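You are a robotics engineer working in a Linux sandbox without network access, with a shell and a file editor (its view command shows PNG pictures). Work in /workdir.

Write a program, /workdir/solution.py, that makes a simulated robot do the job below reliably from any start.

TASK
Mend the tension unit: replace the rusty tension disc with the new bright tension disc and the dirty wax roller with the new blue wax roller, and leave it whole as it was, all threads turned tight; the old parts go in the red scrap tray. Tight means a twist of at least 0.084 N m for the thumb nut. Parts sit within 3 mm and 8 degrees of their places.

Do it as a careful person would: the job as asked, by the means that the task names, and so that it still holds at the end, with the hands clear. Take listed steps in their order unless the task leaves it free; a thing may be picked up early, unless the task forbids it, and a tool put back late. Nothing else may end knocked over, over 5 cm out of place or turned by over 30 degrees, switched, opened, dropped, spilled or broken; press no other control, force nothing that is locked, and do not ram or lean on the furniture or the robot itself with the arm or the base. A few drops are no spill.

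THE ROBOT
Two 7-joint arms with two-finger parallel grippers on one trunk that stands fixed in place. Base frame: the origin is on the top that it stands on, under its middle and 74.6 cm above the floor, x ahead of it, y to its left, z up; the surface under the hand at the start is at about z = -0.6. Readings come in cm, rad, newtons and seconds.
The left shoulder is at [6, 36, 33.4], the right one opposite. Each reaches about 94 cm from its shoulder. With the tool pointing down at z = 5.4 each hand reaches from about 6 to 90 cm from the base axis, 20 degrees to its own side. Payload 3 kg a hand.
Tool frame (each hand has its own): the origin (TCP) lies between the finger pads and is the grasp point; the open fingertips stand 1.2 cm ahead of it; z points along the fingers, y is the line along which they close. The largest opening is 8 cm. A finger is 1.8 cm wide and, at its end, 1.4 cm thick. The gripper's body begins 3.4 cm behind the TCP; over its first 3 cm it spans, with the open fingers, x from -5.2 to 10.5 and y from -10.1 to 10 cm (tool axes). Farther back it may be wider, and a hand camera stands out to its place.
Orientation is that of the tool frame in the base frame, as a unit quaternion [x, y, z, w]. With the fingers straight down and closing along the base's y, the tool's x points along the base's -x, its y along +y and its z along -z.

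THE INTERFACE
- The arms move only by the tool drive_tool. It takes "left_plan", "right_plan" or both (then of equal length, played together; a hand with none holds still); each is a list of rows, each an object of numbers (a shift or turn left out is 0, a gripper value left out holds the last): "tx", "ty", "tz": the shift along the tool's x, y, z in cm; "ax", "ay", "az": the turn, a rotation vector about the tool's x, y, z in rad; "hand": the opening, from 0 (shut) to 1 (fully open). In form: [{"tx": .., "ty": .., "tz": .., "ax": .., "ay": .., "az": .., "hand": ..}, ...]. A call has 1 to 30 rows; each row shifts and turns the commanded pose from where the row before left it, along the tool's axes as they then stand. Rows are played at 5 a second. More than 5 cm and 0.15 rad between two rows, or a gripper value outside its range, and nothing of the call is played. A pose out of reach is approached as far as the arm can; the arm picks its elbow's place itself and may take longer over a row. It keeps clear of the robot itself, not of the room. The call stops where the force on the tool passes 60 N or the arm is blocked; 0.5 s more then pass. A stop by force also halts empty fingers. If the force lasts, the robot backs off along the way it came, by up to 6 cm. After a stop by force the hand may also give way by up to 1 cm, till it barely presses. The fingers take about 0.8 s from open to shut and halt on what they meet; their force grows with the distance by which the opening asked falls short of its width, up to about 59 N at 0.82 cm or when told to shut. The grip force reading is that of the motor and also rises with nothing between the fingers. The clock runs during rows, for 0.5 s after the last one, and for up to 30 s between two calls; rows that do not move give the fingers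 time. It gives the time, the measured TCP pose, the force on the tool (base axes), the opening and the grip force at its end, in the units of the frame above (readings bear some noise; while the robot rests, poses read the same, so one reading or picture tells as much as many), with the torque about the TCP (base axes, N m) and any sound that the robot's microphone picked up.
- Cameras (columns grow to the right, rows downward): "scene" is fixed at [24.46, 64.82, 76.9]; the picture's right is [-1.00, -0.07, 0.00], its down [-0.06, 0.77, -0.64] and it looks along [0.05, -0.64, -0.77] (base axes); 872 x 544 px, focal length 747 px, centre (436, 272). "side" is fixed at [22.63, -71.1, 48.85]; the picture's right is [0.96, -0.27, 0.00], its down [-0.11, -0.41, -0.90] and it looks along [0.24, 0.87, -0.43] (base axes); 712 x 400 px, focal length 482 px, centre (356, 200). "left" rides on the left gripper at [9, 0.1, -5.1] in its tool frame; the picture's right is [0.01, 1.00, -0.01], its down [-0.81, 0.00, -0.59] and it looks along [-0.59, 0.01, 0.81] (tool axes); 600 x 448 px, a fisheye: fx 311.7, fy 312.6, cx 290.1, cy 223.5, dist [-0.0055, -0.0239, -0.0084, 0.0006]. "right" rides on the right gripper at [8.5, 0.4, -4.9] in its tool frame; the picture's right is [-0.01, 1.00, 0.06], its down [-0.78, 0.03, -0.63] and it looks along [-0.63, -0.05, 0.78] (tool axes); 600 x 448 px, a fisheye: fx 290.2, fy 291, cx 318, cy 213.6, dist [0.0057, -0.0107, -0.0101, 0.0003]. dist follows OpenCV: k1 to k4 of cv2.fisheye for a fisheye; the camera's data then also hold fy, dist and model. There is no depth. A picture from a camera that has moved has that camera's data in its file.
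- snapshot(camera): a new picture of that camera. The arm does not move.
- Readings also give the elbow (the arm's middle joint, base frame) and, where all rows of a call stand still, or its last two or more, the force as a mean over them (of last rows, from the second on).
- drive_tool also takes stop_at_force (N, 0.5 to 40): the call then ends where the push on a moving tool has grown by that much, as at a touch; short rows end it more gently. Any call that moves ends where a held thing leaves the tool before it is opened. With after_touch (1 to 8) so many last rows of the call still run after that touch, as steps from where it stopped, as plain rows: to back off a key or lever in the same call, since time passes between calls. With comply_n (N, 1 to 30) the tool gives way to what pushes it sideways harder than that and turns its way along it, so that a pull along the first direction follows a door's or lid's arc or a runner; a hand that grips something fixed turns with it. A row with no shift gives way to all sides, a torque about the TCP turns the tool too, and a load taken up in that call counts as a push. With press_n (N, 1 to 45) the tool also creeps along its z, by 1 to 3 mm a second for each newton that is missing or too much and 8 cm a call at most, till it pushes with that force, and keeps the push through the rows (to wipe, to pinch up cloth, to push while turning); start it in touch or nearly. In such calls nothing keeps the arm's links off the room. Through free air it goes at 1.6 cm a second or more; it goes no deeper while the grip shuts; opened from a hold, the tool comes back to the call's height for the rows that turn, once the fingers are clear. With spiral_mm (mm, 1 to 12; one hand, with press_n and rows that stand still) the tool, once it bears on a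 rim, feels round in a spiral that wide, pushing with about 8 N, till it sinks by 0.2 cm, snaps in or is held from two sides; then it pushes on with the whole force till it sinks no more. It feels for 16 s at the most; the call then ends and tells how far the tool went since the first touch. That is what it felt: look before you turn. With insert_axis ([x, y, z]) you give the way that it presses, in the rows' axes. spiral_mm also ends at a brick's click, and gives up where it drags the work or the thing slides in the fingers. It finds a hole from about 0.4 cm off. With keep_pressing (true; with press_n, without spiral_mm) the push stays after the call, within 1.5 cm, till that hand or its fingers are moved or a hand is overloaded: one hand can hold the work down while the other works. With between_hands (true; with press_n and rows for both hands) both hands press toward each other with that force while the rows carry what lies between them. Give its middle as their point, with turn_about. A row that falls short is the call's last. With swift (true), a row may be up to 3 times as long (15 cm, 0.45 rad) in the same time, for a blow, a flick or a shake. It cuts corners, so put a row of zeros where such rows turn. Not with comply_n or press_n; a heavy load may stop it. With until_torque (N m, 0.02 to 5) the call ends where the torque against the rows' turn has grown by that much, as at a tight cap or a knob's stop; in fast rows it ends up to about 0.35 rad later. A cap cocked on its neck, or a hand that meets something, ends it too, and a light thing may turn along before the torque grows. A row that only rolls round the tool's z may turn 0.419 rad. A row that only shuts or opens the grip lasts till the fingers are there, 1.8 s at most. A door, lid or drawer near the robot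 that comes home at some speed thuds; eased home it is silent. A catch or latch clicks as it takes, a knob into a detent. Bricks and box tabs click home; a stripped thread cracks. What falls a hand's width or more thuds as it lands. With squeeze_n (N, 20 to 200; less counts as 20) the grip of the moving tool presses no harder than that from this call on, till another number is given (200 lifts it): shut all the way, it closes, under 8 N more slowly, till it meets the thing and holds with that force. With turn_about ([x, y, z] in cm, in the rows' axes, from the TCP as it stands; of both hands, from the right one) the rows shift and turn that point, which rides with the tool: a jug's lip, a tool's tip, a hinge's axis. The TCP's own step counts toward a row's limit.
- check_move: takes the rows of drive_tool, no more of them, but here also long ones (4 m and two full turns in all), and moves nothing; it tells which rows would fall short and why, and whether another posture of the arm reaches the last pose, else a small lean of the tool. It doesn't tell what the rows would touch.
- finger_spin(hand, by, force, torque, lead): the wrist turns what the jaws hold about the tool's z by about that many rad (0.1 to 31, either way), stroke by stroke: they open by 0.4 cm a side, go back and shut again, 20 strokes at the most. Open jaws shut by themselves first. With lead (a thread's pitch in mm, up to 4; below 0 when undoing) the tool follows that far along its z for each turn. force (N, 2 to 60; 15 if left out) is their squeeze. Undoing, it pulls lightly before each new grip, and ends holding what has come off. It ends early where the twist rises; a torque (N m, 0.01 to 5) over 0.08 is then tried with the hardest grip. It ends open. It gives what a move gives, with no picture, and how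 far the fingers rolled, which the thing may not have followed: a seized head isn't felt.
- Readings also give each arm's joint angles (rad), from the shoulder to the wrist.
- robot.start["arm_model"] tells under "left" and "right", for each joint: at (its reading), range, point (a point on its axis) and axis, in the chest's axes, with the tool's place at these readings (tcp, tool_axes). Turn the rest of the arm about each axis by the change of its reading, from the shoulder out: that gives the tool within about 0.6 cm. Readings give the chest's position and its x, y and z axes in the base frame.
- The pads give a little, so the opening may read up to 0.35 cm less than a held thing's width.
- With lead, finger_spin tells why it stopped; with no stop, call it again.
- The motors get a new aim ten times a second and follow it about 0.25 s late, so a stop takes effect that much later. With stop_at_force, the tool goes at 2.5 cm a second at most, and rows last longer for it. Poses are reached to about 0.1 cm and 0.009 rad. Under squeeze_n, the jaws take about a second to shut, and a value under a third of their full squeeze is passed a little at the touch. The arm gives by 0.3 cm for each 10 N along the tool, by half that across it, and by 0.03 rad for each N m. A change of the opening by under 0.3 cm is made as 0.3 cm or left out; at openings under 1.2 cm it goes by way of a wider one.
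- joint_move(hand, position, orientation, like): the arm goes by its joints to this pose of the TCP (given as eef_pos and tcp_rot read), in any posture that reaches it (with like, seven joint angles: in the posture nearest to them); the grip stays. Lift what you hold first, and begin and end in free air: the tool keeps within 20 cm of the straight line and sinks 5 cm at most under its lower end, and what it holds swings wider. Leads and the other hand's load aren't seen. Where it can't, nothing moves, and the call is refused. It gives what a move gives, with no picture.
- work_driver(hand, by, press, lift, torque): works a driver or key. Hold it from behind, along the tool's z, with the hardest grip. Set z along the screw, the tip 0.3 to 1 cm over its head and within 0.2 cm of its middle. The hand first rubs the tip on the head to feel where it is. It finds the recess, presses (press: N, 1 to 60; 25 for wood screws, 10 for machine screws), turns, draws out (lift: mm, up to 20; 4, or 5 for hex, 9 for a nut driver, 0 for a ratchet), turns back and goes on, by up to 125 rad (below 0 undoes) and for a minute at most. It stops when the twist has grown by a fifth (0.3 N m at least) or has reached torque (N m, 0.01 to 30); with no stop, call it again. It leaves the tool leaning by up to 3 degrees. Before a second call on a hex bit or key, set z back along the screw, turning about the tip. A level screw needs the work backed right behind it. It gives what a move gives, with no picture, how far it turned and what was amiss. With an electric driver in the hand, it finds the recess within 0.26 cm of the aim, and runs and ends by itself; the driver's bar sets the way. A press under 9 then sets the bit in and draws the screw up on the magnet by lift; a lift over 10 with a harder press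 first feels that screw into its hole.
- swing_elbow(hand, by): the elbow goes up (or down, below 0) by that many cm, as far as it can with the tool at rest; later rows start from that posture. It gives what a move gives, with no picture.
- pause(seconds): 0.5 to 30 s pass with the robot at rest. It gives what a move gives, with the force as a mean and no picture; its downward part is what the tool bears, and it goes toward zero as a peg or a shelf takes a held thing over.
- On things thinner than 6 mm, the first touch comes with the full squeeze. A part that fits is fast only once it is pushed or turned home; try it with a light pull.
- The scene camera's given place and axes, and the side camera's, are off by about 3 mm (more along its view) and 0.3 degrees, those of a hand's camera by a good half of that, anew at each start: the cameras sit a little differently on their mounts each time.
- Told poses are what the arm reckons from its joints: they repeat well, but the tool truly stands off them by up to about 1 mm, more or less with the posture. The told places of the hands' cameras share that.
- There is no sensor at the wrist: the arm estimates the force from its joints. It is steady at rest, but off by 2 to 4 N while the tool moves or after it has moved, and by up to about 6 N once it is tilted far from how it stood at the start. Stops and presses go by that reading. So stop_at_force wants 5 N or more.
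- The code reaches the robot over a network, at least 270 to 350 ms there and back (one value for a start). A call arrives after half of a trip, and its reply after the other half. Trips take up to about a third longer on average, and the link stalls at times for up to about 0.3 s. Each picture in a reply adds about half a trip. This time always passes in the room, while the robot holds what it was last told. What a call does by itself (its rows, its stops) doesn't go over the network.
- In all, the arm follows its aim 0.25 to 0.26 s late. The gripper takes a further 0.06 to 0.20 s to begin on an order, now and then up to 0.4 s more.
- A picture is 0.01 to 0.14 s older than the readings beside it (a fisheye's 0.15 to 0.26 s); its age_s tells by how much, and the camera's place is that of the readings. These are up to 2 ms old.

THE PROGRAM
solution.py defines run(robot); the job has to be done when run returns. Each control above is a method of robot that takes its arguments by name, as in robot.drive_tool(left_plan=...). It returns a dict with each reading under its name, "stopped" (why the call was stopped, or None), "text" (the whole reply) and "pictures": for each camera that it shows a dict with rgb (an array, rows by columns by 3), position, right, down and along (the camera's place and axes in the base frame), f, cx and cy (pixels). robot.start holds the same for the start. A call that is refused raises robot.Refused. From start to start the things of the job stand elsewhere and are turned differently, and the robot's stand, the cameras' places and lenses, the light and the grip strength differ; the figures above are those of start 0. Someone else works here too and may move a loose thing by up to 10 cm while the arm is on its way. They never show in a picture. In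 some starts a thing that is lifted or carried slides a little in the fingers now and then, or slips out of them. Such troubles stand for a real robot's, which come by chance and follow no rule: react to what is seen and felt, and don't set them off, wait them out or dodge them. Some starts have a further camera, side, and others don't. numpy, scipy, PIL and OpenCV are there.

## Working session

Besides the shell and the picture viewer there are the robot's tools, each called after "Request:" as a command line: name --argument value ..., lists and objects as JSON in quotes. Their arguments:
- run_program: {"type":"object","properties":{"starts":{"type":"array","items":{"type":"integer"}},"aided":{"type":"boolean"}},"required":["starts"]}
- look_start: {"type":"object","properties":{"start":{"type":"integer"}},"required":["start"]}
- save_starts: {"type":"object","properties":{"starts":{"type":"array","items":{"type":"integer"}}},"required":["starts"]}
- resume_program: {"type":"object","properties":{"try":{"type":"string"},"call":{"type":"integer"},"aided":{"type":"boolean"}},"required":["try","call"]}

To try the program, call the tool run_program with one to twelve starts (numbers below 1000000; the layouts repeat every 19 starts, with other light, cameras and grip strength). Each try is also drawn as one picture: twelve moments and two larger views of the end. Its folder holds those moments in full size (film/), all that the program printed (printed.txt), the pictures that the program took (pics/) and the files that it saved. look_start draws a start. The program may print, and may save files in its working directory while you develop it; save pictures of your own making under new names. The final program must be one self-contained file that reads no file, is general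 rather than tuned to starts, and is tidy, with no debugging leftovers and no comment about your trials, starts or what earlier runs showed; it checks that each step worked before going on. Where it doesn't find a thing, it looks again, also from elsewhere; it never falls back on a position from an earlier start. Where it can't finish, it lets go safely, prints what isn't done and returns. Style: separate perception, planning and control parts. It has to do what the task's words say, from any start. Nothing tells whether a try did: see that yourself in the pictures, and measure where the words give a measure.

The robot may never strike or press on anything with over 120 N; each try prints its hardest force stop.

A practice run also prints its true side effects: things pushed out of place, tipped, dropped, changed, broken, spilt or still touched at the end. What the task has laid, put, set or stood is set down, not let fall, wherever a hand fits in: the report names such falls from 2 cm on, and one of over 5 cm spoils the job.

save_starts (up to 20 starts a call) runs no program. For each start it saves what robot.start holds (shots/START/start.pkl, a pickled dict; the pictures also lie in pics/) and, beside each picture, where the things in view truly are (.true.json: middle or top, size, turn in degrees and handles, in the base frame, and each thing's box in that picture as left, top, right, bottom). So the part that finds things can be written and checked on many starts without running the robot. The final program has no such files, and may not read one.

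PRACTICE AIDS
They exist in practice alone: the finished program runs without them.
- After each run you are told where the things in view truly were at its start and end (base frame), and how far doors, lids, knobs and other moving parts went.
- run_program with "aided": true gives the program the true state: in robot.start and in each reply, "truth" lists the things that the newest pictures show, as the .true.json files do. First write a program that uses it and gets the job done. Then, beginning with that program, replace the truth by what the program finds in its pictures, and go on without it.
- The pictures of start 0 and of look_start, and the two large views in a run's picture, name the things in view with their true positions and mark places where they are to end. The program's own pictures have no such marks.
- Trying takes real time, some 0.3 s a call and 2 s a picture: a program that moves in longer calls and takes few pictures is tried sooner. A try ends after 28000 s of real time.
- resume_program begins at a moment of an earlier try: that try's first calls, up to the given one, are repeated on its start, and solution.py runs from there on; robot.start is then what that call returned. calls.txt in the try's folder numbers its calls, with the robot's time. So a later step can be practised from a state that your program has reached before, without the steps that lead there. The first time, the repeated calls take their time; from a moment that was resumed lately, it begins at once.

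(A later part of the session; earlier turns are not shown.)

Request:
run_program --starts '[21,22,23,24,25,27,28,29]' --aided true

```text
start 21: the program crashed; ended at 1289 s after 502 calls; force stops 0; side effects: none; picture: runs/016_start21/film.png
truly, at the start (base frame, cm): bed disc middle [34.4, 9.9, 4.5], turned -92.0 degrees; bright tension disc middle [50.8, 34.9, 0.4], turned 107.0 degrees; tension weight middle [34.4, 9.9, 6.1], turned -92.0 degrees; blue wax roller middle [28.0, 5.6, 0.7], turned -132.0 degrees; thumb nut middle [34.4, 9.9, 8.2], turned -92.0 degrees; retaining cap middle [34.1, 0.0, 6.8], turned -92.0 degrees; rusty tension disc middle [34.4, 9.9, 5.4], turned -92.0 degrees; dirty wax roller middle [34.1, 0.0, 5.0], turned -92.0 degrees; scrap top [32.8, -24.7, 0.2], turned -86.0 degrees; leaflet middle [60.0, -8.3, 14.1], turned -84.0 degrees; red scrap tray middle [32.8, -24.7, 1.3], turned -86.0 degrees
truly, at the end (base frame, cm): bed disc middle [34.5, 9.9, 4.5], turned -92.0 degrees; bright tension disc middle [34.4, 9.9, 5.4], turned 90.0 degrees; tension weight middle [34.4, 9.9, 6.1], turned -96.0 degrees; blue wax roller middle [23.1, 3.0, 0.7], turned -82.0 degrees; thumb nut middle [34.4, 9.9, 8.2], turned 165.0 degrees; retaining cap middle [22.0, -6.0, 0.6], turned -76.0 degrees; rusty tension disc middle [32.6, -21.9, 0.7], turned -92.0 degrees; dirty wax roller middle [32.8, -27.5, 1.0], turned -77.0 degrees; scrap top [32.8, -24.7, 0.2], turned -86.0 degrees; red scrap tray middle [32.8, -24.7, 1.3], turned -86.0 degrees
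[103] Trying again: the bright tension disc slipped out of the fingers.
[276] Trying again: the blue wax roller did not go on its post as it was held.
[301] Trying again: the blue wax roller did not go on its post as it was held.
[326] Trying again: the blue wax roller did not go on its post as it was held.
[351] Trying again: the blue wax roller did not go on its post as it was held.
[376] Trying again: the blue wax roller did not go on its post as it was held.
[401] Trying again: the blue wax roller did not go on its post as it was held.
[426] Trying again: the blue wax roller did not go on its post as it was held.
[451] Trying again: the blue wax roller did not go on its post as it was held.
[476] Trying again: the blue wax roller did not go on its post as it was held.
[501] Trying again: the blue wax roller did not go on its post as it was held.
[501] Stopped, as the blue wax roller did not go on its post as it was held. Not done: fit the new roller; press the cap back on; check that the rusty disc is in the tray; check that the dirty roller is in the tray.
Traceback (most recent call last):
  File "solution.py", line 1695, in run
    _pk.dump(dict(rec=_REC,parts={k.name:vars(v) for k,v in b.parts.items()},mounts={a.hand:vars(a.mount) for a in job.arms},limbs={a.hand:vars(a.limb) for a in job.arms},bench={k:(d(v) if isinstance(v,Block) else v) for k,v in vars(b).items() if k!='parts'}),open('state.pkl','wb'))
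    ~~~~~~~~^^^^^^^^^^^^^^^^^^^^^^^^^^^^^^^^^^^^^^^^^^^^^^^^^^^^^^^^^^^^^^^^^^^^^^^^^^^^^^^^^^^^^^^^^^^^^^^^^^^^^^^^^^^^^^^^^^^^^^^^^^^^^^^^^^^^^^^^^^^^^^^^^^^^^^^^^^^^^^^^^^^^^^^^^^^^^^^^^^^^^^^^^^^^^^^^^^^^^^^^^^^^^^^^^^^^^^^^^^^^^^^^^^^^^^^^^^^^^^^^^^^^^^^^^^^^^^^^^^^^^^^^^^^^^^^
_pickle.PicklingError: Can't pickle <class '<run_path>.Part'>: import of module '<run_path>' failed

start 22: the program crashed; ended at 1242 s after 356 calls; force stops 0; side effects: none; picture: runs/016_start22/film.png
truly, at the start (base frame, cm): bed disc middle [36.0, 13.1, 4.1], turned -91.0 degrees; bright tension disc middle [17.5, 26.6, 0.2], turned -59.0 degrees; tension weight middle [36.0, 13.1, 5.6], turned -91.0 degrees; blue wax roller middle [46.5, 8.3, 0.5], turned -151.0 degrees; thumb nut middle [36.0, 13.1, 7.6], turned -91.0 degrees; retaining cap middle [35.8, 3.9, 6.3], turned -91.0 degrees; rusty tension disc middle [36.0, 13.1, 4.9], turned -91.0 degrees; dirty wax roller middle [35.8, 3.9, 4.6], turned -91.0 degrees; scrap top [36.4, -20.0, 0.2], turned -79.0 degrees; red scrap tray middle [36.4, -20.0, 1.4], turned -79.0 degrees; leaflet middle [63.4, 1.4, 12.7], turned -92.0 degrees
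truly, at the end (base frame, cm): bed disc middle [35.9, 13.1, 4.1], turned -91.0 degrees; bright tension disc middle [36.0, 13.1, 4.9], turned -104.0 degrees; tension weight middle [36.0, 13.1, 5.6], turned -90.0 degrees; blue wax roller middle [35.8, 3.8, 4.6], turned -91.0 degrees; thumb nut middle [36.0, 13.1, 7.6], turned -155.0 degrees; retaining cap middle [35.8, 3.9, 6.3], turned -92.0 degrees; rusty tension disc middle [36.0, -17.3, 0.6], turned -76.0 degrees; dirty wax roller middle [37.0, -22.8, 0.9], turned -76.0 degrees; scrap top [36.4, -20.0, 0.2], turned -79.0 degrees; red scrap tray middle [36.4, -20.0, 1.4], turned -79.0 degrees
[116] Trying again: the bright tension disc did not go on its post as it was held.
[275] Trying again: the blue wax roller did not go on its post as it was held.
[355] The tension unit is mended.
Traceback (most recent call last):
  File "solution.py", line 1695, in run
    _pk.dump(dict(rec=_REC,parts={k.name:vars(v) for k,v in b.parts.items()},mounts={a.hand:vars(a.mount) for a in job.arms},limbs={a.hand:vars(a.limb) for a in job.arms},bench={k:(d(v) if isinstance(v,Block) else v) for k,v in vars(b).items() if k!='parts'}),open('state.pkl','wb'))
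    ~~~~~~~~^^^^^^^^^^^^^^^^^^^^^^^^^^^^^^^^^^^^^^^^^^^^^^^^^^^^^^^^^^^^^^^^^^^^^^^^^^^^^^^^^^^^^^^^^^^^^^^^^^^^^^^^^^^^^^^^^^^^^^^^^^^^^^^^^^^^^^^^^^^^^^^^^^^^^^^^^^^^^^^^^^^^^^^^^^^^^^^^^^^^^^^^^^^^^^^^^^^^^^^^^^^^^^^^^^^^^^^^^^^^^^^^^^^^^^^^^^^^^^^^^^^^^^^^^^^^^^^^^^^^^^^^^^^^^^^
_pickle.PicklingError: Can't pickle <class '<run_path>.Part'>: import of module '<run_path>' failed

start 23: the program crashed; ended at 1010 s after 419 calls; force stops 0; side effects: none; picture: runs/016_start23/film.png
truly, at the start (base frame, cm): bed disc middle [36.4, 18.9, 4.0], turned -97.0 degrees; bright tension disc middle [41.6, 50.1, 1.0], turned -149.0 degrees; tension weight middle [36.4, 18.9, 5.6], turned -97.0 degrees; blue wax roller middle [42.8, 21.1, 0.1], turned 70.0 degrees; thumb nut middle [36.4, 18.9, 7.8], turned -97.0 degrees; retaining cap middle [35.3, 8.9, 6.3], turned -97.0 degrees; rusty tension disc middle [36.4, 18.9, 4.9], turned -97.0 degrees; dirty wax roller middle [35.3, 8.9, 4.5], turned -97.0 degrees; scrap top [36.3, -14.8, -0.3], turned -105.0 degrees; leaflet middle [60.4, 20.1, 12.5], turned -93.0 degrees; red scrap tray middle [36.3, -14.8, 0.9], turned -105.0 degrees
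truly, at the end (base frame, cm): bed disc middle [36.5, 18.9, 4.0], turned -98.0 degrees; bright tension disc middle [36.5, 18.8, 4.9], turned 177.0 degrees; tension weight middle [36.4, 18.8, 5.6], turned -103.0 degrees; blue wax roller middle [42.8, 21.1, 0.1], turned 70.0 degrees; thumb nut middle [25.4, 18.9, -0.1], turned -120.0 degrees; retaining cap middle [35.3, 8.9, 6.3], turned -97.0 degrees; rusty tension disc middle [37.1, -12.1, 0.2], turned -111.0 degrees; dirty wax roller middle [35.3, 8.9, 4.5], turned -97.0 degrees; scrap top [36.3, -14.8, -0.3], turned -105.0 degrees
[193] Trying again: the thumb nut did not go on its post as it was held.
[218] Trying again: the thumb nut did not go on its post as it was held.
[243] Trying again: the thumb nut did not go on its post as it was held.
[268] Trying again: the thumb nut did not go on its post as it was held.
[293] Trying again: the thumb nut did not go on its post as it was held.
[318] Trying again: the thumb nut did not go on its post as it was held.
[343] Trying again: the thumb nut did not go on its post as it was held.
[368] Trying again: the thumb nut did not go on its post as it was held.
[393] Trying again: the thumb nut did not go on its post as it was held.
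[418] Trying again: the thumb nut did not go on its post as it was held.
[418] Stopped, as the thumb nut did not go on its post as it was held. Not done: screw the thumb nut tight; take the cap off; scrap the dirty roller; fit the new roller; press the cap back on; check that the rusty disc is in the tray; check that the dirty roller is in the tray.
Traceback (most recent call last):
  File "solution.py", line 1695, in run
    _pk.dump(dict(rec=_REC,parts={k.name:vars(v) for k,v in b.parts.items()},mounts={a.hand:vars(a.mount) for a in job.arms},limbs={a.hand:vars(a.limb) for a in job.arms},bench={k:(d(v) if isinstance(v,Block) else v) for k,v in vars(b).items() if k!='parts'}),open('state.pkl','wb'))
    ~~~~~~~~^^^^^^^^^^^^^^^^^^^^^^^^^^^^^^^^^^^^^^^^^^^^^^^^^^^^^^^^^^^^^^^^^^^^^^^^^^^^^^^^^^^^^^^^^^^^^^^^^^^^^^^^^^^^^^^^^^^^^^^^^^^^^^^^^^^^^^^^^^^^^^^^^^^^^^^^^^^^^^^^^^^^^^^^^^^^^^^^^^^^^^^^^^^^^^^^^^^^^^^^^^^^^^^^^^^^^^^^^^^^^^^^^^^^^^^^^^^^^^^^^^^^^^^^^^^^^^^^^^^^^^^^^^^^^^^
_pickle.PicklingError: Can't pickle <class '<run_path>.Part'>: import of module '<run_path>' failed

start 24: the program crashed; ended at 1203 s after 382 calls; force stops 0; side effects: none; picture: runs/016_start24/film.png
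truly, at the start (base frame, cm): bed disc middle [34.9, 16.1, 3.6], turned -89.0 degrees; bright tension disc middle [33.6, 31.0, 0.4], turned 47.0 degrees; tension weight middle [34.9, 16.1, 5.2], turned -89.0 degrees; blue wax roller middle [46.3, 40.3, -0.2], turned 166.0 degrees; thumb nut middle [34.9, 16.1, 7.3], turned -89.0 degrees; retaining cap middle [35.1, 6.5, 5.9], turned -89.0 degrees; rusty tension disc middle [34.9, 16.1, 4.5], turned -89.0 degrees; dirty wax roller middle [35.1, 6.5, 4.1], turned -89.0 degrees; scrap top [38.2, -19.3, -0.5], turned -76.0 degrees; leaflet middle [61.7, 4.8, 13.3], turned -77.0 degrees; red scrap tray middle [38.2, -19.3, 0.5], turned -76.0 degrees
truly, at the end (base frame, cm): bed disc middle [34.9, 16.0, 3.6], turned -89.0 degrees; bright tension disc middle [34.9, 16.1, 4.5], turned -15.0 degrees; tension weight middle [34.9, 16.0, 5.2], turned -88.0 degrees; blue wax roller middle [35.1, 6.5, 4.1], turned -176.0 degrees; thumb nut middle [34.9, 16.1, 7.3], turned 82.0 degrees; retaining cap middle [35.1, 6.5, 5.9], turned -89.0 degrees; rusty tension disc middle [37.7, -16.7, -0.1], turned -74.0 degrees; dirty wax roller middle [39.0, -22.0, 0.2], turned -73.0 degrees; scrap top [38.3, -19.3, -0.5], turned -76.0 degrees; red scrap tray middle [38.3, -19.3, 0.5], turned -76.0 degrees
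[113] Trying again: the bright tension disc did not go on its post as it was held.
[249] Trying again: the blue wax roller is no longer where it was.
[305] Trying again: the blue wax roller did not go on its post as it was held.
[381] The tension unit is mended.
Traceback (most recent call last):
  File "solution.py", line 1695, in run
    _pk.dump(dict(rec=_REC,parts={k.name:vars(v) for k,v in b.parts.items()},mounts={a.hand:vars(a.mount) for a in job.arms},limbs={a.hand:vars(a.limb) for a in job.arms},bench={k:(d(v) if isinstance(v,Block) else v) for k,v in vars(b).items() if k!='parts'}),open('state.pkl','wb'))
    ~~~~~~~~^^^^^^^^^^^^^^^^^^^^^^^^^^^^^^^^^^^^^^^^^^^^^^^^^^^^^^^^^^^^^^^^^^^^^^^^^^^^^^^^^^^^^^^^^^^^^^^^^^^^^^^^^^^^^^^^^^^^^^^^^^^^^^^^^^^^^^^^^^^^^^^^^^^^^^^^^^^^^^^^^^^^^^^^^^^^^^^^^^^^^^^^^^^^^^^^^^^^^^^^^^^^^^^^^^^^^^^^^^^^^^^^^^^^^^^^^^^^^^^^^^^^^^^^^^^^^^^^^^^^^^^^^^^^^^^
_pickle.PicklingError: Can't pickle <class '<run_path>.Part'>: import of module '<run_path>' failed

start 25: the program crashed; ended at 1283 s after 490 calls; force stops 1, the hardest at 60 N; side effects: none; picture: runs/016_start25/film.png
truly, at the start (base frame, cm): bed disc middle [40.0, 19.8, 3.6], turned -96.0 degrees; bright tension disc middle [27.7, 23.7, -0.5], turned 153.0 degrees; tension weight middle [40.0, 19.8, 5.2], turned -96.0 degrees; blue wax roller middle [47.9, 52.3, 0.9], turned -160.0 degrees; thumb nut middle [40.0, 19.8, 7.3], turned -96.0 degrees; retaining cap middle [39.0, 10.2, 5.9], turned -96.0 degrees; rusty tension disc middle [40.0, 19.8, 4.4], turned -96.0 degrees; dirty wax roller middle [39.0, 10.2, 4.1], turned -96.0 degrees; scrap top [37.3, -16.4, -0.6], turned -83.0 degrees; leaflet middle [63.3, 6.0, 12.3], turned -82.0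 degrees; red scrap tray middle [37.3, -16.4, 0.5], turned -83.0 degrees
truly, at the end (base frame, cm): bed disc middle [39.9, 19.8, 3.6], turned -97.0 degrees; bright tension disc middle [39.9, 19.8, 4.4], turned 137.0 degrees; tension weight middle [39.9, 19.8, 5.2], turned -95.0 degrees; blue wax roller middle [28.9, 19.2, -0.2], turned 34.0 degrees; thumb nut middle [40.0, 19.8, 7.3], turned 143.0 degrees; retaining cap middle [27.9, 10.2, -0.3], turned -125.0 degrees; rusty tension disc middle [37.0, -13.8, -0.1], turned -102.0 degrees; dirty wax roller middle [37.6, -19.5, 0.2], turned -96.0 degrees; scrap top [37.3, -16.4, -0.6], turned -83.0 degrees
[125] Trying again: the tension weight is no longer where it was.
[275] Trying again: the blue wax roller did not go on its post as it was held.
[300] Trying again: the blue wax roller did not go on its post as it was held.
[325] Trying again: the blue wax roller did not go on its post as it was held.
[350] Trying again: the blue wax roller did not go on its post as it was held.
[375] Trying again: the blue wax roller did not go on its post as it was held.
[400] Trying again: the blue wax roller did not go on its post as it was held.
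[423] Trying again: the blue wax roller met something on the way down.
[439] Trying again: the blue wax roller did not go on its post as it was held.
[464] Trying again: the blue wax roller did not go on its post as it was held.
[489] Trying again: the blue wax roller did not go on its post as it was held.
[489] Stopped, as the blue wax roller did not go on its post as it was held. Not done: fit the new roller; press the cap back on; check that the rusty disc is in the tray; check that the dirty roller is in the tray.
Traceback (most recent call last):
  File "solution.py", line 1695, in run
    _pk.dump(dict(rec=_REC,parts={k.name:vars(v) for k,v in b.parts.items()},mounts={a.hand:vars(a.mount) for a in job.arms},limbs={a.hand:vars(a.limb) for a in job.arms},bench={k:(d(v) if isinstance(v,Block) else v) for k,v in vars(b).items() if k!='parts'}),open('state.pkl','wb'))
    ~~~~~~~~^^^^^^^^^^^^^^^^^^^^^^^^^^^^^^^^^^^^^^^^^^^^^^^^^^^^^^^^^^^^^^^^^^^^^^^^^^^^^^^^^^^^^^^^^^^^^^^^^^^^^^^^^^^^^^^^^^^^^^^^^^^^^^^^^^^^^^^^^^^^^^^^^^^^^^^^^^^^^^^^^^^^^^^^^^^^^^^^^^^^^^^^^^^^^^^^^^^^^^^^^^^^^^^^^^^^^^^^^^^^^^^^^^^^^^^^^^^^^^^^^^^^^^^^^^^^^^^^^^^^^^^^^^^^^^^
_pickle.PicklingError: Can't pickle <class '<run_path>.Part'>: import of module '<run_path>' failed

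start 27: the program crashed; ended at 960 s after 310 calls; force stops 0; side effects: none; picture: runs/016_start27/film.png
truly, at the start (base frame, cm): bed disc middle [36.6, 15.6, 4.4], turned -88.0 degrees; bright tension disc middle [22.8, 29.9, 0.2], turned -154.0 degrees; tension weight middle [36.6, 15.6, 6.0], turned -88.0 degrees; blue wax roller middle [47.1, 41.3, 0.5], turned 92.0 degrees; thumb nut middle [36.6, 15.6, 8.1], turned -88.0 degrees; retaining cap middle [37.0, 5.7, 6.7], turned -88.0 degrees; rusty tension disc middle [36.6, 15.6, 5.2], turned -88.0 degrees; dirty wax roller middle [37.0, 5.7, 4.8], turned -88.0 degrees; scrap top [38.1, -17.7, 0.0], turned -95.0 degrees; leaflet middle [63.7, 8.6, 14.0], turned -73.0 degrees; red scrap tray middle [38.1, -17.7, 1.1], turned -95.0 degrees
truly, at the end (base frame, cm): bed disc middle [36.6, 15.6, 4.4], turned -88.0 degrees; bright tension disc middle [36.7, 15.6, 5.2], turned 146.0 degrees; tension weight middle [36.6, 15.6, 6.0], turned -88.0 degrees; blue wax roller middle [37.0, 5.6, 4.8], turned 93.0 degrees; thumb nut middle [36.6, 15.6, 8.1], turned -164.0 degrees; retaining cap middle [37.0, 5.7, 6.7], turned -88.0 degrees; rusty tension disc middle [38.2, -15.0, 0.5], turned -103.0 degrees; dirty wax roller middle [37.7, -20.6, 0.8], turned -103.0 degrees; scrap top [38.1, -17.7, 0.0], turned -95.0 degrees; red scrap tray middle [38.1, -17.7, 1.1], turned -95.0 degrees
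[309] The tension unit is mended.
Traceback (most recent call last):
  File "solution.py", line 1695, in run
    _pk.dump(dict(rec=_REC,parts={k.name:vars(v) for k,v in b.parts.items()},mounts={a.hand:vars(a.mount) for a in job.arms},limbs={a.hand:vars(a.limb) for a in job.arms},bench={k:(d(v) if isinstance(v,Block) else v) for k,v in vars(b).items() if k!='parts'}),open('state.pkl','wb'))
    ~~~~~~~~^^^^^^^^^^^^^^^^^^^^^^^^^^^^^^^^^^^^^^^^^^^^^^^^^^^^^^^^^^^^^^^^^^^^^^^^^^^^^^^^^^^^^^^^^^^^^^^^^^^^^^^^^^^^^^^^^^^^^^^^^^^^^^^^^^^^^^^^^^^^^^^^^^^^^^^^^^^^^^^^^^^^^^^^^^^^^^^^^^^^^^^^^^^^^^^^^^^^^^^^^^^^^^^^^^^^^^^^^^^^^^^^^^^^^^^^^^^^^^^^^^^^^^^^^^^^^^^^^^^^^^^^^^^^^^^
_pickle.PicklingError: Can't pickle <class '<run_path>.Part'>: import of module '<run_path>' failed

start 28: the program crashed; ended at 1387 s after 595 calls; force stops 0; side effects: none; picture: runs/016_start28/film.png
truly, at the start (base frame, cm): bed disc middle [35.0, 10.4, 4.2], turned -89.0 degrees; bright tension disc middle [48.9, 32.5, 0.1], turned 13.0 degrees; tension weight middle [35.0, 10.4, 5.7], turned -89.0 degrees; blue wax roller middle [43.0, 21.4, 0.4], turned 102.0 degrees; thumb nut middle [35.0, 10.4, 7.8], turned -89.0 degrees; retaining cap middle [35.2, 0.7, 6.4], turned -89.0 degrees; rusty tension disc middle [35.0, 10.4, 5.0], turned -89.0 degrees; dirty wax roller middle [35.2, 0.7, 4.6], turned -89.0 degrees; scrap top [37.6, -22.1, 0.0], turned -75.0 degrees; leaflet middle [66.5, -3.9, 11.8], turned -87.0 degrees; red scrap tray middle [37.6, -22.1, 1.2], turned -75.0 degrees
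truly, at the end (base frame, cm): bed disc middle [35.0, 10.4, 4.2], turned -92.0 degrees; bright tension disc middle [35.1, 10.4, 5.0], turned -16.0 degrees; tension weight middle [35.0, 10.4, 5.7], turned -90.0 degrees; blue wax roller middle [35.2, 0.7, 4.6], turned 90.0 degrees; thumb nut middle [35.0, 10.4, 7.8], turned 129.0 degrees; retaining cap middle [35.2, 0.7, 6.4], turned -91.0 degrees; rusty tension disc middle [36.9, -19.4, 0.5], turned -95.0 degrees; dirty wax roller middle [38.3, -25.0, 0.8], turned -68.0 degrees; scrap top [37.7, -22.1, 0.0], turned -75.0 degrees; red scrap tray middle [37.7, -22.1, 1.2], turned -75.0 degrees
[196] Trying again: the thumb nut did not go on its post as it was held.
[221] Trying again: the thumb nut did not go on its post as it was held.
[246] Trying again: the thumb nut did not go on its post as it was held.
[271] Trying again: the thumb nut did not go on its post as it was held.
[362] Trying again: the blue wax roller did not go on its post as it was held.
[403] Trying again: the retaining cap slipped out of the fingers.
[444] Trying again: the retaining cap does not sit in its place.
[477] Trying again: the retaining cap does not sit in its place.
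[510] Trying again: the retaining cap does not sit in its place.
[543] Trying again: the retaining cap does not sit in its place.
[594] The tension unit is mended.
Traceback (most recent call last):
  File "solution.py", line 1695, in run
    _pk.dump(dict(rec=_REC,parts={k.name:vars(v) for k,v in b.parts.items()},mounts={a.hand:vars(a.mount) for a in job.arms},limbs={a.hand:vars(a.limb) for a in job.arms},bench={k:(d(v) if isinstance(v,Block) else v) for k,v in vars(b).items() if k!='parts'}),open('state.pkl','wb'))
    ~~~~~~~~^^^^^^^^^^^^^^^^^^^^^^^^^^^^^^^^^^^^^^^^^^^^^^^^^^^^^^^^^^^^^^^^^^^^^^^^^^^^^^^^^^^^^^^^^^^^^^^^^^^^^^^^^^^^^^^^^^^^^^^^^^^^^^^^^^^^^^^^^^^^^^^^^^^^^^^^^^^^^^^^^^^^^^^^^^^^^^^^^^^^^^^^^^^^^^^^^^^^^^^^^^^^^^^^^^^^^^^^^^^^^^^^^^^^^^^^^^^^^^^^^^^^^^^^^^^^^^^^^^^^^^^^^^^^^^^
_pickle.PicklingError: Can't pickle <class '<run_path>.Part'>: import of module '<run_path>' failed

start 29: the program crashed; ended at 545 s after 152 calls; force stops 0; side effects: none; picture: runs/016_start29/film.png
truly, at the start (base frame, cm): bed disc middle [25.9, 17.3, 3.7], turned -85.0 degrees; bright tension disc middle [42.1, 49.7, -0.4], turned -161.0 degrees; tension weight middle [25.9, 17.3, 5.2], turned -85.0 degrees; blue wax roller middle [35.4, 39.4, -0.1], turned 175.0 degrees; thumb nut middle [25.9, 17.3, 7.2], turned -85.0 degrees; retaining cap middle [26.8, 7.9, 5.8], turned -85.0 degrees; rusty tension disc middle [25.9, 17.3, 4.5], turned -85.0 degrees; dirty wax roller middle [26.8, 7.9, 4.1], turned -85.0 degrees; scrap top [28.5, -15.7, -0.4], turned -86.0 degrees; leaflet middle [55.4, 14.3, 12.1], turned -80.0 degrees; red scrap tray middle [28.5, -15.7, 0.6], turned -86.0 degrees
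truly, at the end (base frame, cm): bed disc middle [25.9, 17.3, 3.7], turned -88.0 degrees; bright tension disc middle [42.1, 49.7, -0.4], turned -161.0 degrees; tension weight middle [16.8, 0.2, 0.4], turned -115.0 degrees; blue wax roller middle [35.4, 39.4, -0.1], turned 175.0 degrees; thumb nut middle [14.9, 17.2, -0.3], turned 60.0 degrees; retaining cap middle [26.8, 7.9, 5.8], turned -85.0 degrees; rusty tension disc middle [16.8, 0.2, -0.4], turned -115.0 degrees; dirty wax roller middle [26.8, 7.9, 4.1], turned -85.0 degrees; scrap top [28.5, -15.7, -0.4], turned -86.0 degrees
[75] Trying again: the fingers did not close on the rusty tension disc.
[151] Stopped, as the rusty tension disc is not to be found. Not done: scrap the rusty disc; fit the new disc; put the weight back; screw the thumb nut tight; take the cap off; scrap the dirty roller; fit the new roller; press the cap back on; check that the rusty disc is in the tray; check that the dirty roller is in the tray.
Traceback (most recent call last):
  File "solution.py", line 1695, in run
    _pk.dump(dict(rec=_REC,parts={k.name:vars(v) for k,v in b.parts.items()},mounts={a.hand:vars(a.mount) for a in job.arms},limbs={a.hand:vars(a.limb) for a in job.arms},bench={k:(d(v) if isinstance(v,Block) else v) for k,v in vars(b).items() if k!='parts'}),open('state.pkl','wb'))
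    ~~~~~~~~^^^^^^^^^^^^^^^^^^^^^^^^^^^^^^^^^^^^^^^^^^^^^^^^^^^^^^^^^^^^^^^^^^^^^^^^^^^^^^^^^^^^^^^^^^^^^^^^^^^^^^^^^^^^^^^^^^^^^^^^^^^^^^^^^^^^^^^^^^^^^^^^^^^^^^^^^^^^^^^^^^^^^^^^^^^^^^^^^^^^^^^^^^^^^^^^^^^^^^^^^^^^^^^^^^^^^^^^^^^^^^^^^^^^^^^^^^^^^^^^^^^^^^^^^^^^^^^^^^^^^^^^^^^^^^^
_pickle.PicklingError: Can't pickle <class '<run_path>.Part'>: import of module '<run_path>' failed
```

```bash
cd /workdir && ls && wc -l src/*.py && cat dev/hook.py && cat dev/build.sh && cat dev/log.sh && cat dev/sum.py
```

```text
dev
pics
runs
shots
solution.py
src
start0
v
   76 src/a_head.py
  122 src/b_view.py
  227 src/c_shape.py
  340 src/d_scene.py
  274 src/e_plan.py
  114 src/f_arm.py
  469 src/g_job.py
 1622 total


# ===== development logging (not part of the final program) =====
import pickle as _pk, traceback as _tb, functools as _ft
np.set_printoptions(precision=2, suppress=True, linewidth=250)
_LOG=[]; _T={}; _S=dict(n=0,t=0.0,depth=0); _REC=[]
_print=print
def _log(*a): _LOG.append('%3d %5.0f %s%s'%(_S['n'],_S['t'],' '*_S['depth'],' '.join(map(str,a))))
def print(*a): _log('PRINT',*a); _print('[%d]'%_S['n'],*a)
def _f(x):
    if isinstance(x,Part): return x.name
    if isinstance(x,Pose): return 'P(%s ax%s q%.2f e%.0f)'%(x.middle,x.axis,x.score,x.evidence)
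    if isinstance(x,Stance): return 'S(%s yaw%.2f z%s)'%(x.tcp,x.yaw,x.axes[:2,2])
    if isinstance(x,Arm): return x.hand
    if isinstance(x,View): return 'V%d'%x.n
    if isinstance(x,(Crew,Bench,Colour)): return ''
    if isinstance(x,(list,tuple)): return '('+','.join(_f(y) for y in x[:3])+')'
    if isinstance(x,float): return '%.2f'%x
    return str(x)
class _Spy:
    def __init__(s,r): s.r=r; s.start=r.start; s.Refused=r.Refused; s.note(r.start)
    def note(s,rep):
        for t in rep.get('truth') or []:
            if isinstance(t,dict): _T[t['name']]=dict(t,n=_S['n'])
    def __getattr__(s,name):
        def call(**kw):
            _S['n']+=1
            rep=getattr(s.r,name)(**kw); s.note(rep); _S['t']=rep.get('time_s',_S['t'])
            h=_S['h']=kw.get('hand') or ('left' if 'left_plan' in kw else 'right' if 'right_plan' in kw else _S.get('h','right'))
            if name=='check_move':
                if 'fall short' in rep['text']: _log('. check',rep['text'][:170].replace('\n',' '))
            elif name not in('snapshot','pause') or rep.get('heard'):
                _log('.',name,h[0],{k:(len(v) if 'plan' in k else v) for k,v in kw.items() if k not in('hand','insert_axis')},rep[h+'_eef_pos'],'F',rep[h+'_wrist_force'],'Tz',rep[h+'_ft_torque'][2],'w',rep[h+'_gripper_width'],'q7',rep[h+'_joint angles'][6],(rep['stopped'] or '').replace('the force on the tool changed by as much as was asked','touch').split(';')[0].replace('stopped in ','').replace(' (right hand)','').replace(' (left hand)',''),{k:v for k,v in rep.items() if not k.startswith(('left','right','chest','text','truth','pictures','stopped','time'))} or '')
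            return rep
        return call
def _truth(part):
    t=_T.get(part.name); return 'TRUE %s t%s y%s @%d'%(t['centre'],t['tilt'],t['yaw'],t['n']) if t else ''
def _wrap(owner,name,enter=True):
    fn=getattr(owner,name) if not isinstance(owner,dict) else owner[name]
    @_ft.wraps(fn)
    def w(*a,**k):
        part=next((x for x in a if isinstance(x,Part)),None) or next((x.part for x in a if isinstance(x,Arm)),None)
        if enter: _log('>',name,*[_f(x) for x in a if isinstance(x,(Part,Arm,Stance,np.ndarray))])
        _S['depth']+=enter
        try: r=fn(*a,**k)
        finally: _S['depth']-=enter
        if name=='pose_in_hand':
            st=Stance(a[2].tcp,a[2].axes); t=_T.get(part.name)
            _log('= in_hand',part.name,'was',st.local(a[1]).middle,'now',_f(st.local(r)),'TRUE %s t%s'%(st.local(Pose(np.array(t['centre']))).middle,t['tilt']) if t and t['n']==_S['n'] else '')
        elif r is not None: _log('=',name,part.name if part and not enter else '',_f(r),_truth(part) if part else '')
        return r
    if isinstance(owner,dict): owner[name]=w
    else: setattr(owner,name,w)
for _c in (Finder,Handler,Job):
    for _n in [n for n,v in vars(_c).items() if callable(v) and not n.startswith('_') and n not in('run','attempt','places_to_try','see_hold','fetch','locate','draw_off','let_go','pick','views_round','set_down')]: _wrap(_c,_n)
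for _n in ('pose_in_hand','pose_at','calibrate_on_stud','top_part','likely_places','pose_on_post'):
    if _n in globals(): _wrap(globals(),_n,False)
_look=Arm.look
def _look2(s):
    v=_look(s); v.n=_S['n']; m=s.mount
    _REC.append(dict(n=v.n,hand=s.hand,opening=v.opening,loaded=v.loaded,part=s.part and s.part.name,truth={k:t for k,t in _T.items() if t['n']==v.n})); return v
Arm.look=_look2
def run(robot):
    job=None
    try:
        job=Job(_Spy(robot)); (globals().get('_experiment') or Job.run)(job)
    except Exception:
        _log(_tb.format_exc()); _print(_tb.format_exc()[-700:])
    finally:
        open('log.txt','w').write('\n'.join(_LOG)+'\n')
        if job:
            b=job.bench; d=lambda o:None if o is None else vars(o)
            _pk.dump(dict(rec=_REC,parts={k.name:vars(v) for k,v in b.parts.items()},mounts={a.hand:vars(a.mount) for a in job.arms},limbs={a.hand:vars(a.limb) for a in job.arms},bench={k:(d(v) if isinstance(v,Block) else v) for k,v in vars(b).items() if k!='parts'}),open('state.pkl','wb'))
cd /workdir
if [ "$1" = final ]; then cat src/*.py > solution.py; else cat src/*.py dev/hook.py $1 > solution.py; fi
python -c "import solution" && wc -l solution.py
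# usage: log.sh run [from] [to] [width]
awk -v a=${2:-0} -v b=${3:-9999} '$1+0>=a && $1+0<=b' /workdir/runs/$1/log.txt | sed "s/drive_tool //; s/'[a-z]*_plan': //; s/ {\"[a-z]* joints allow.*//; s/'//g; s/stop_at_force/saf/; s/, / /g; s/tension //g" | cut -c1-${4:-190}
"""usage: sum.py run-prefix : one line per start with prints, sounds and in-hand surprises"""
import sys,glob,re
for d in sorted(glob.glob('/workdir/runs/%s*'%sys.argv[1]),key=lambda d:int(d.split('start')[-1])):
    try: L=open(d+'/log.txt').read().splitlines()
    except: continue
    print('==',d.split('/')[-1],'layout',int(d.split('start')[-1])%19,'calls',L[-1][:10])
    for l in L:
        if 'PRINT' in l: print('  ',l[:3],l.split('PRINT')[1][:150])
        m=re.search(r"'heard': '([^']*)'",l)
        if m and m.group(1) not in ('pop','snap'): print('  ',l[:3],' heard',m.group(1))
        if 'Error' in l: print('  ',l[:200])
```

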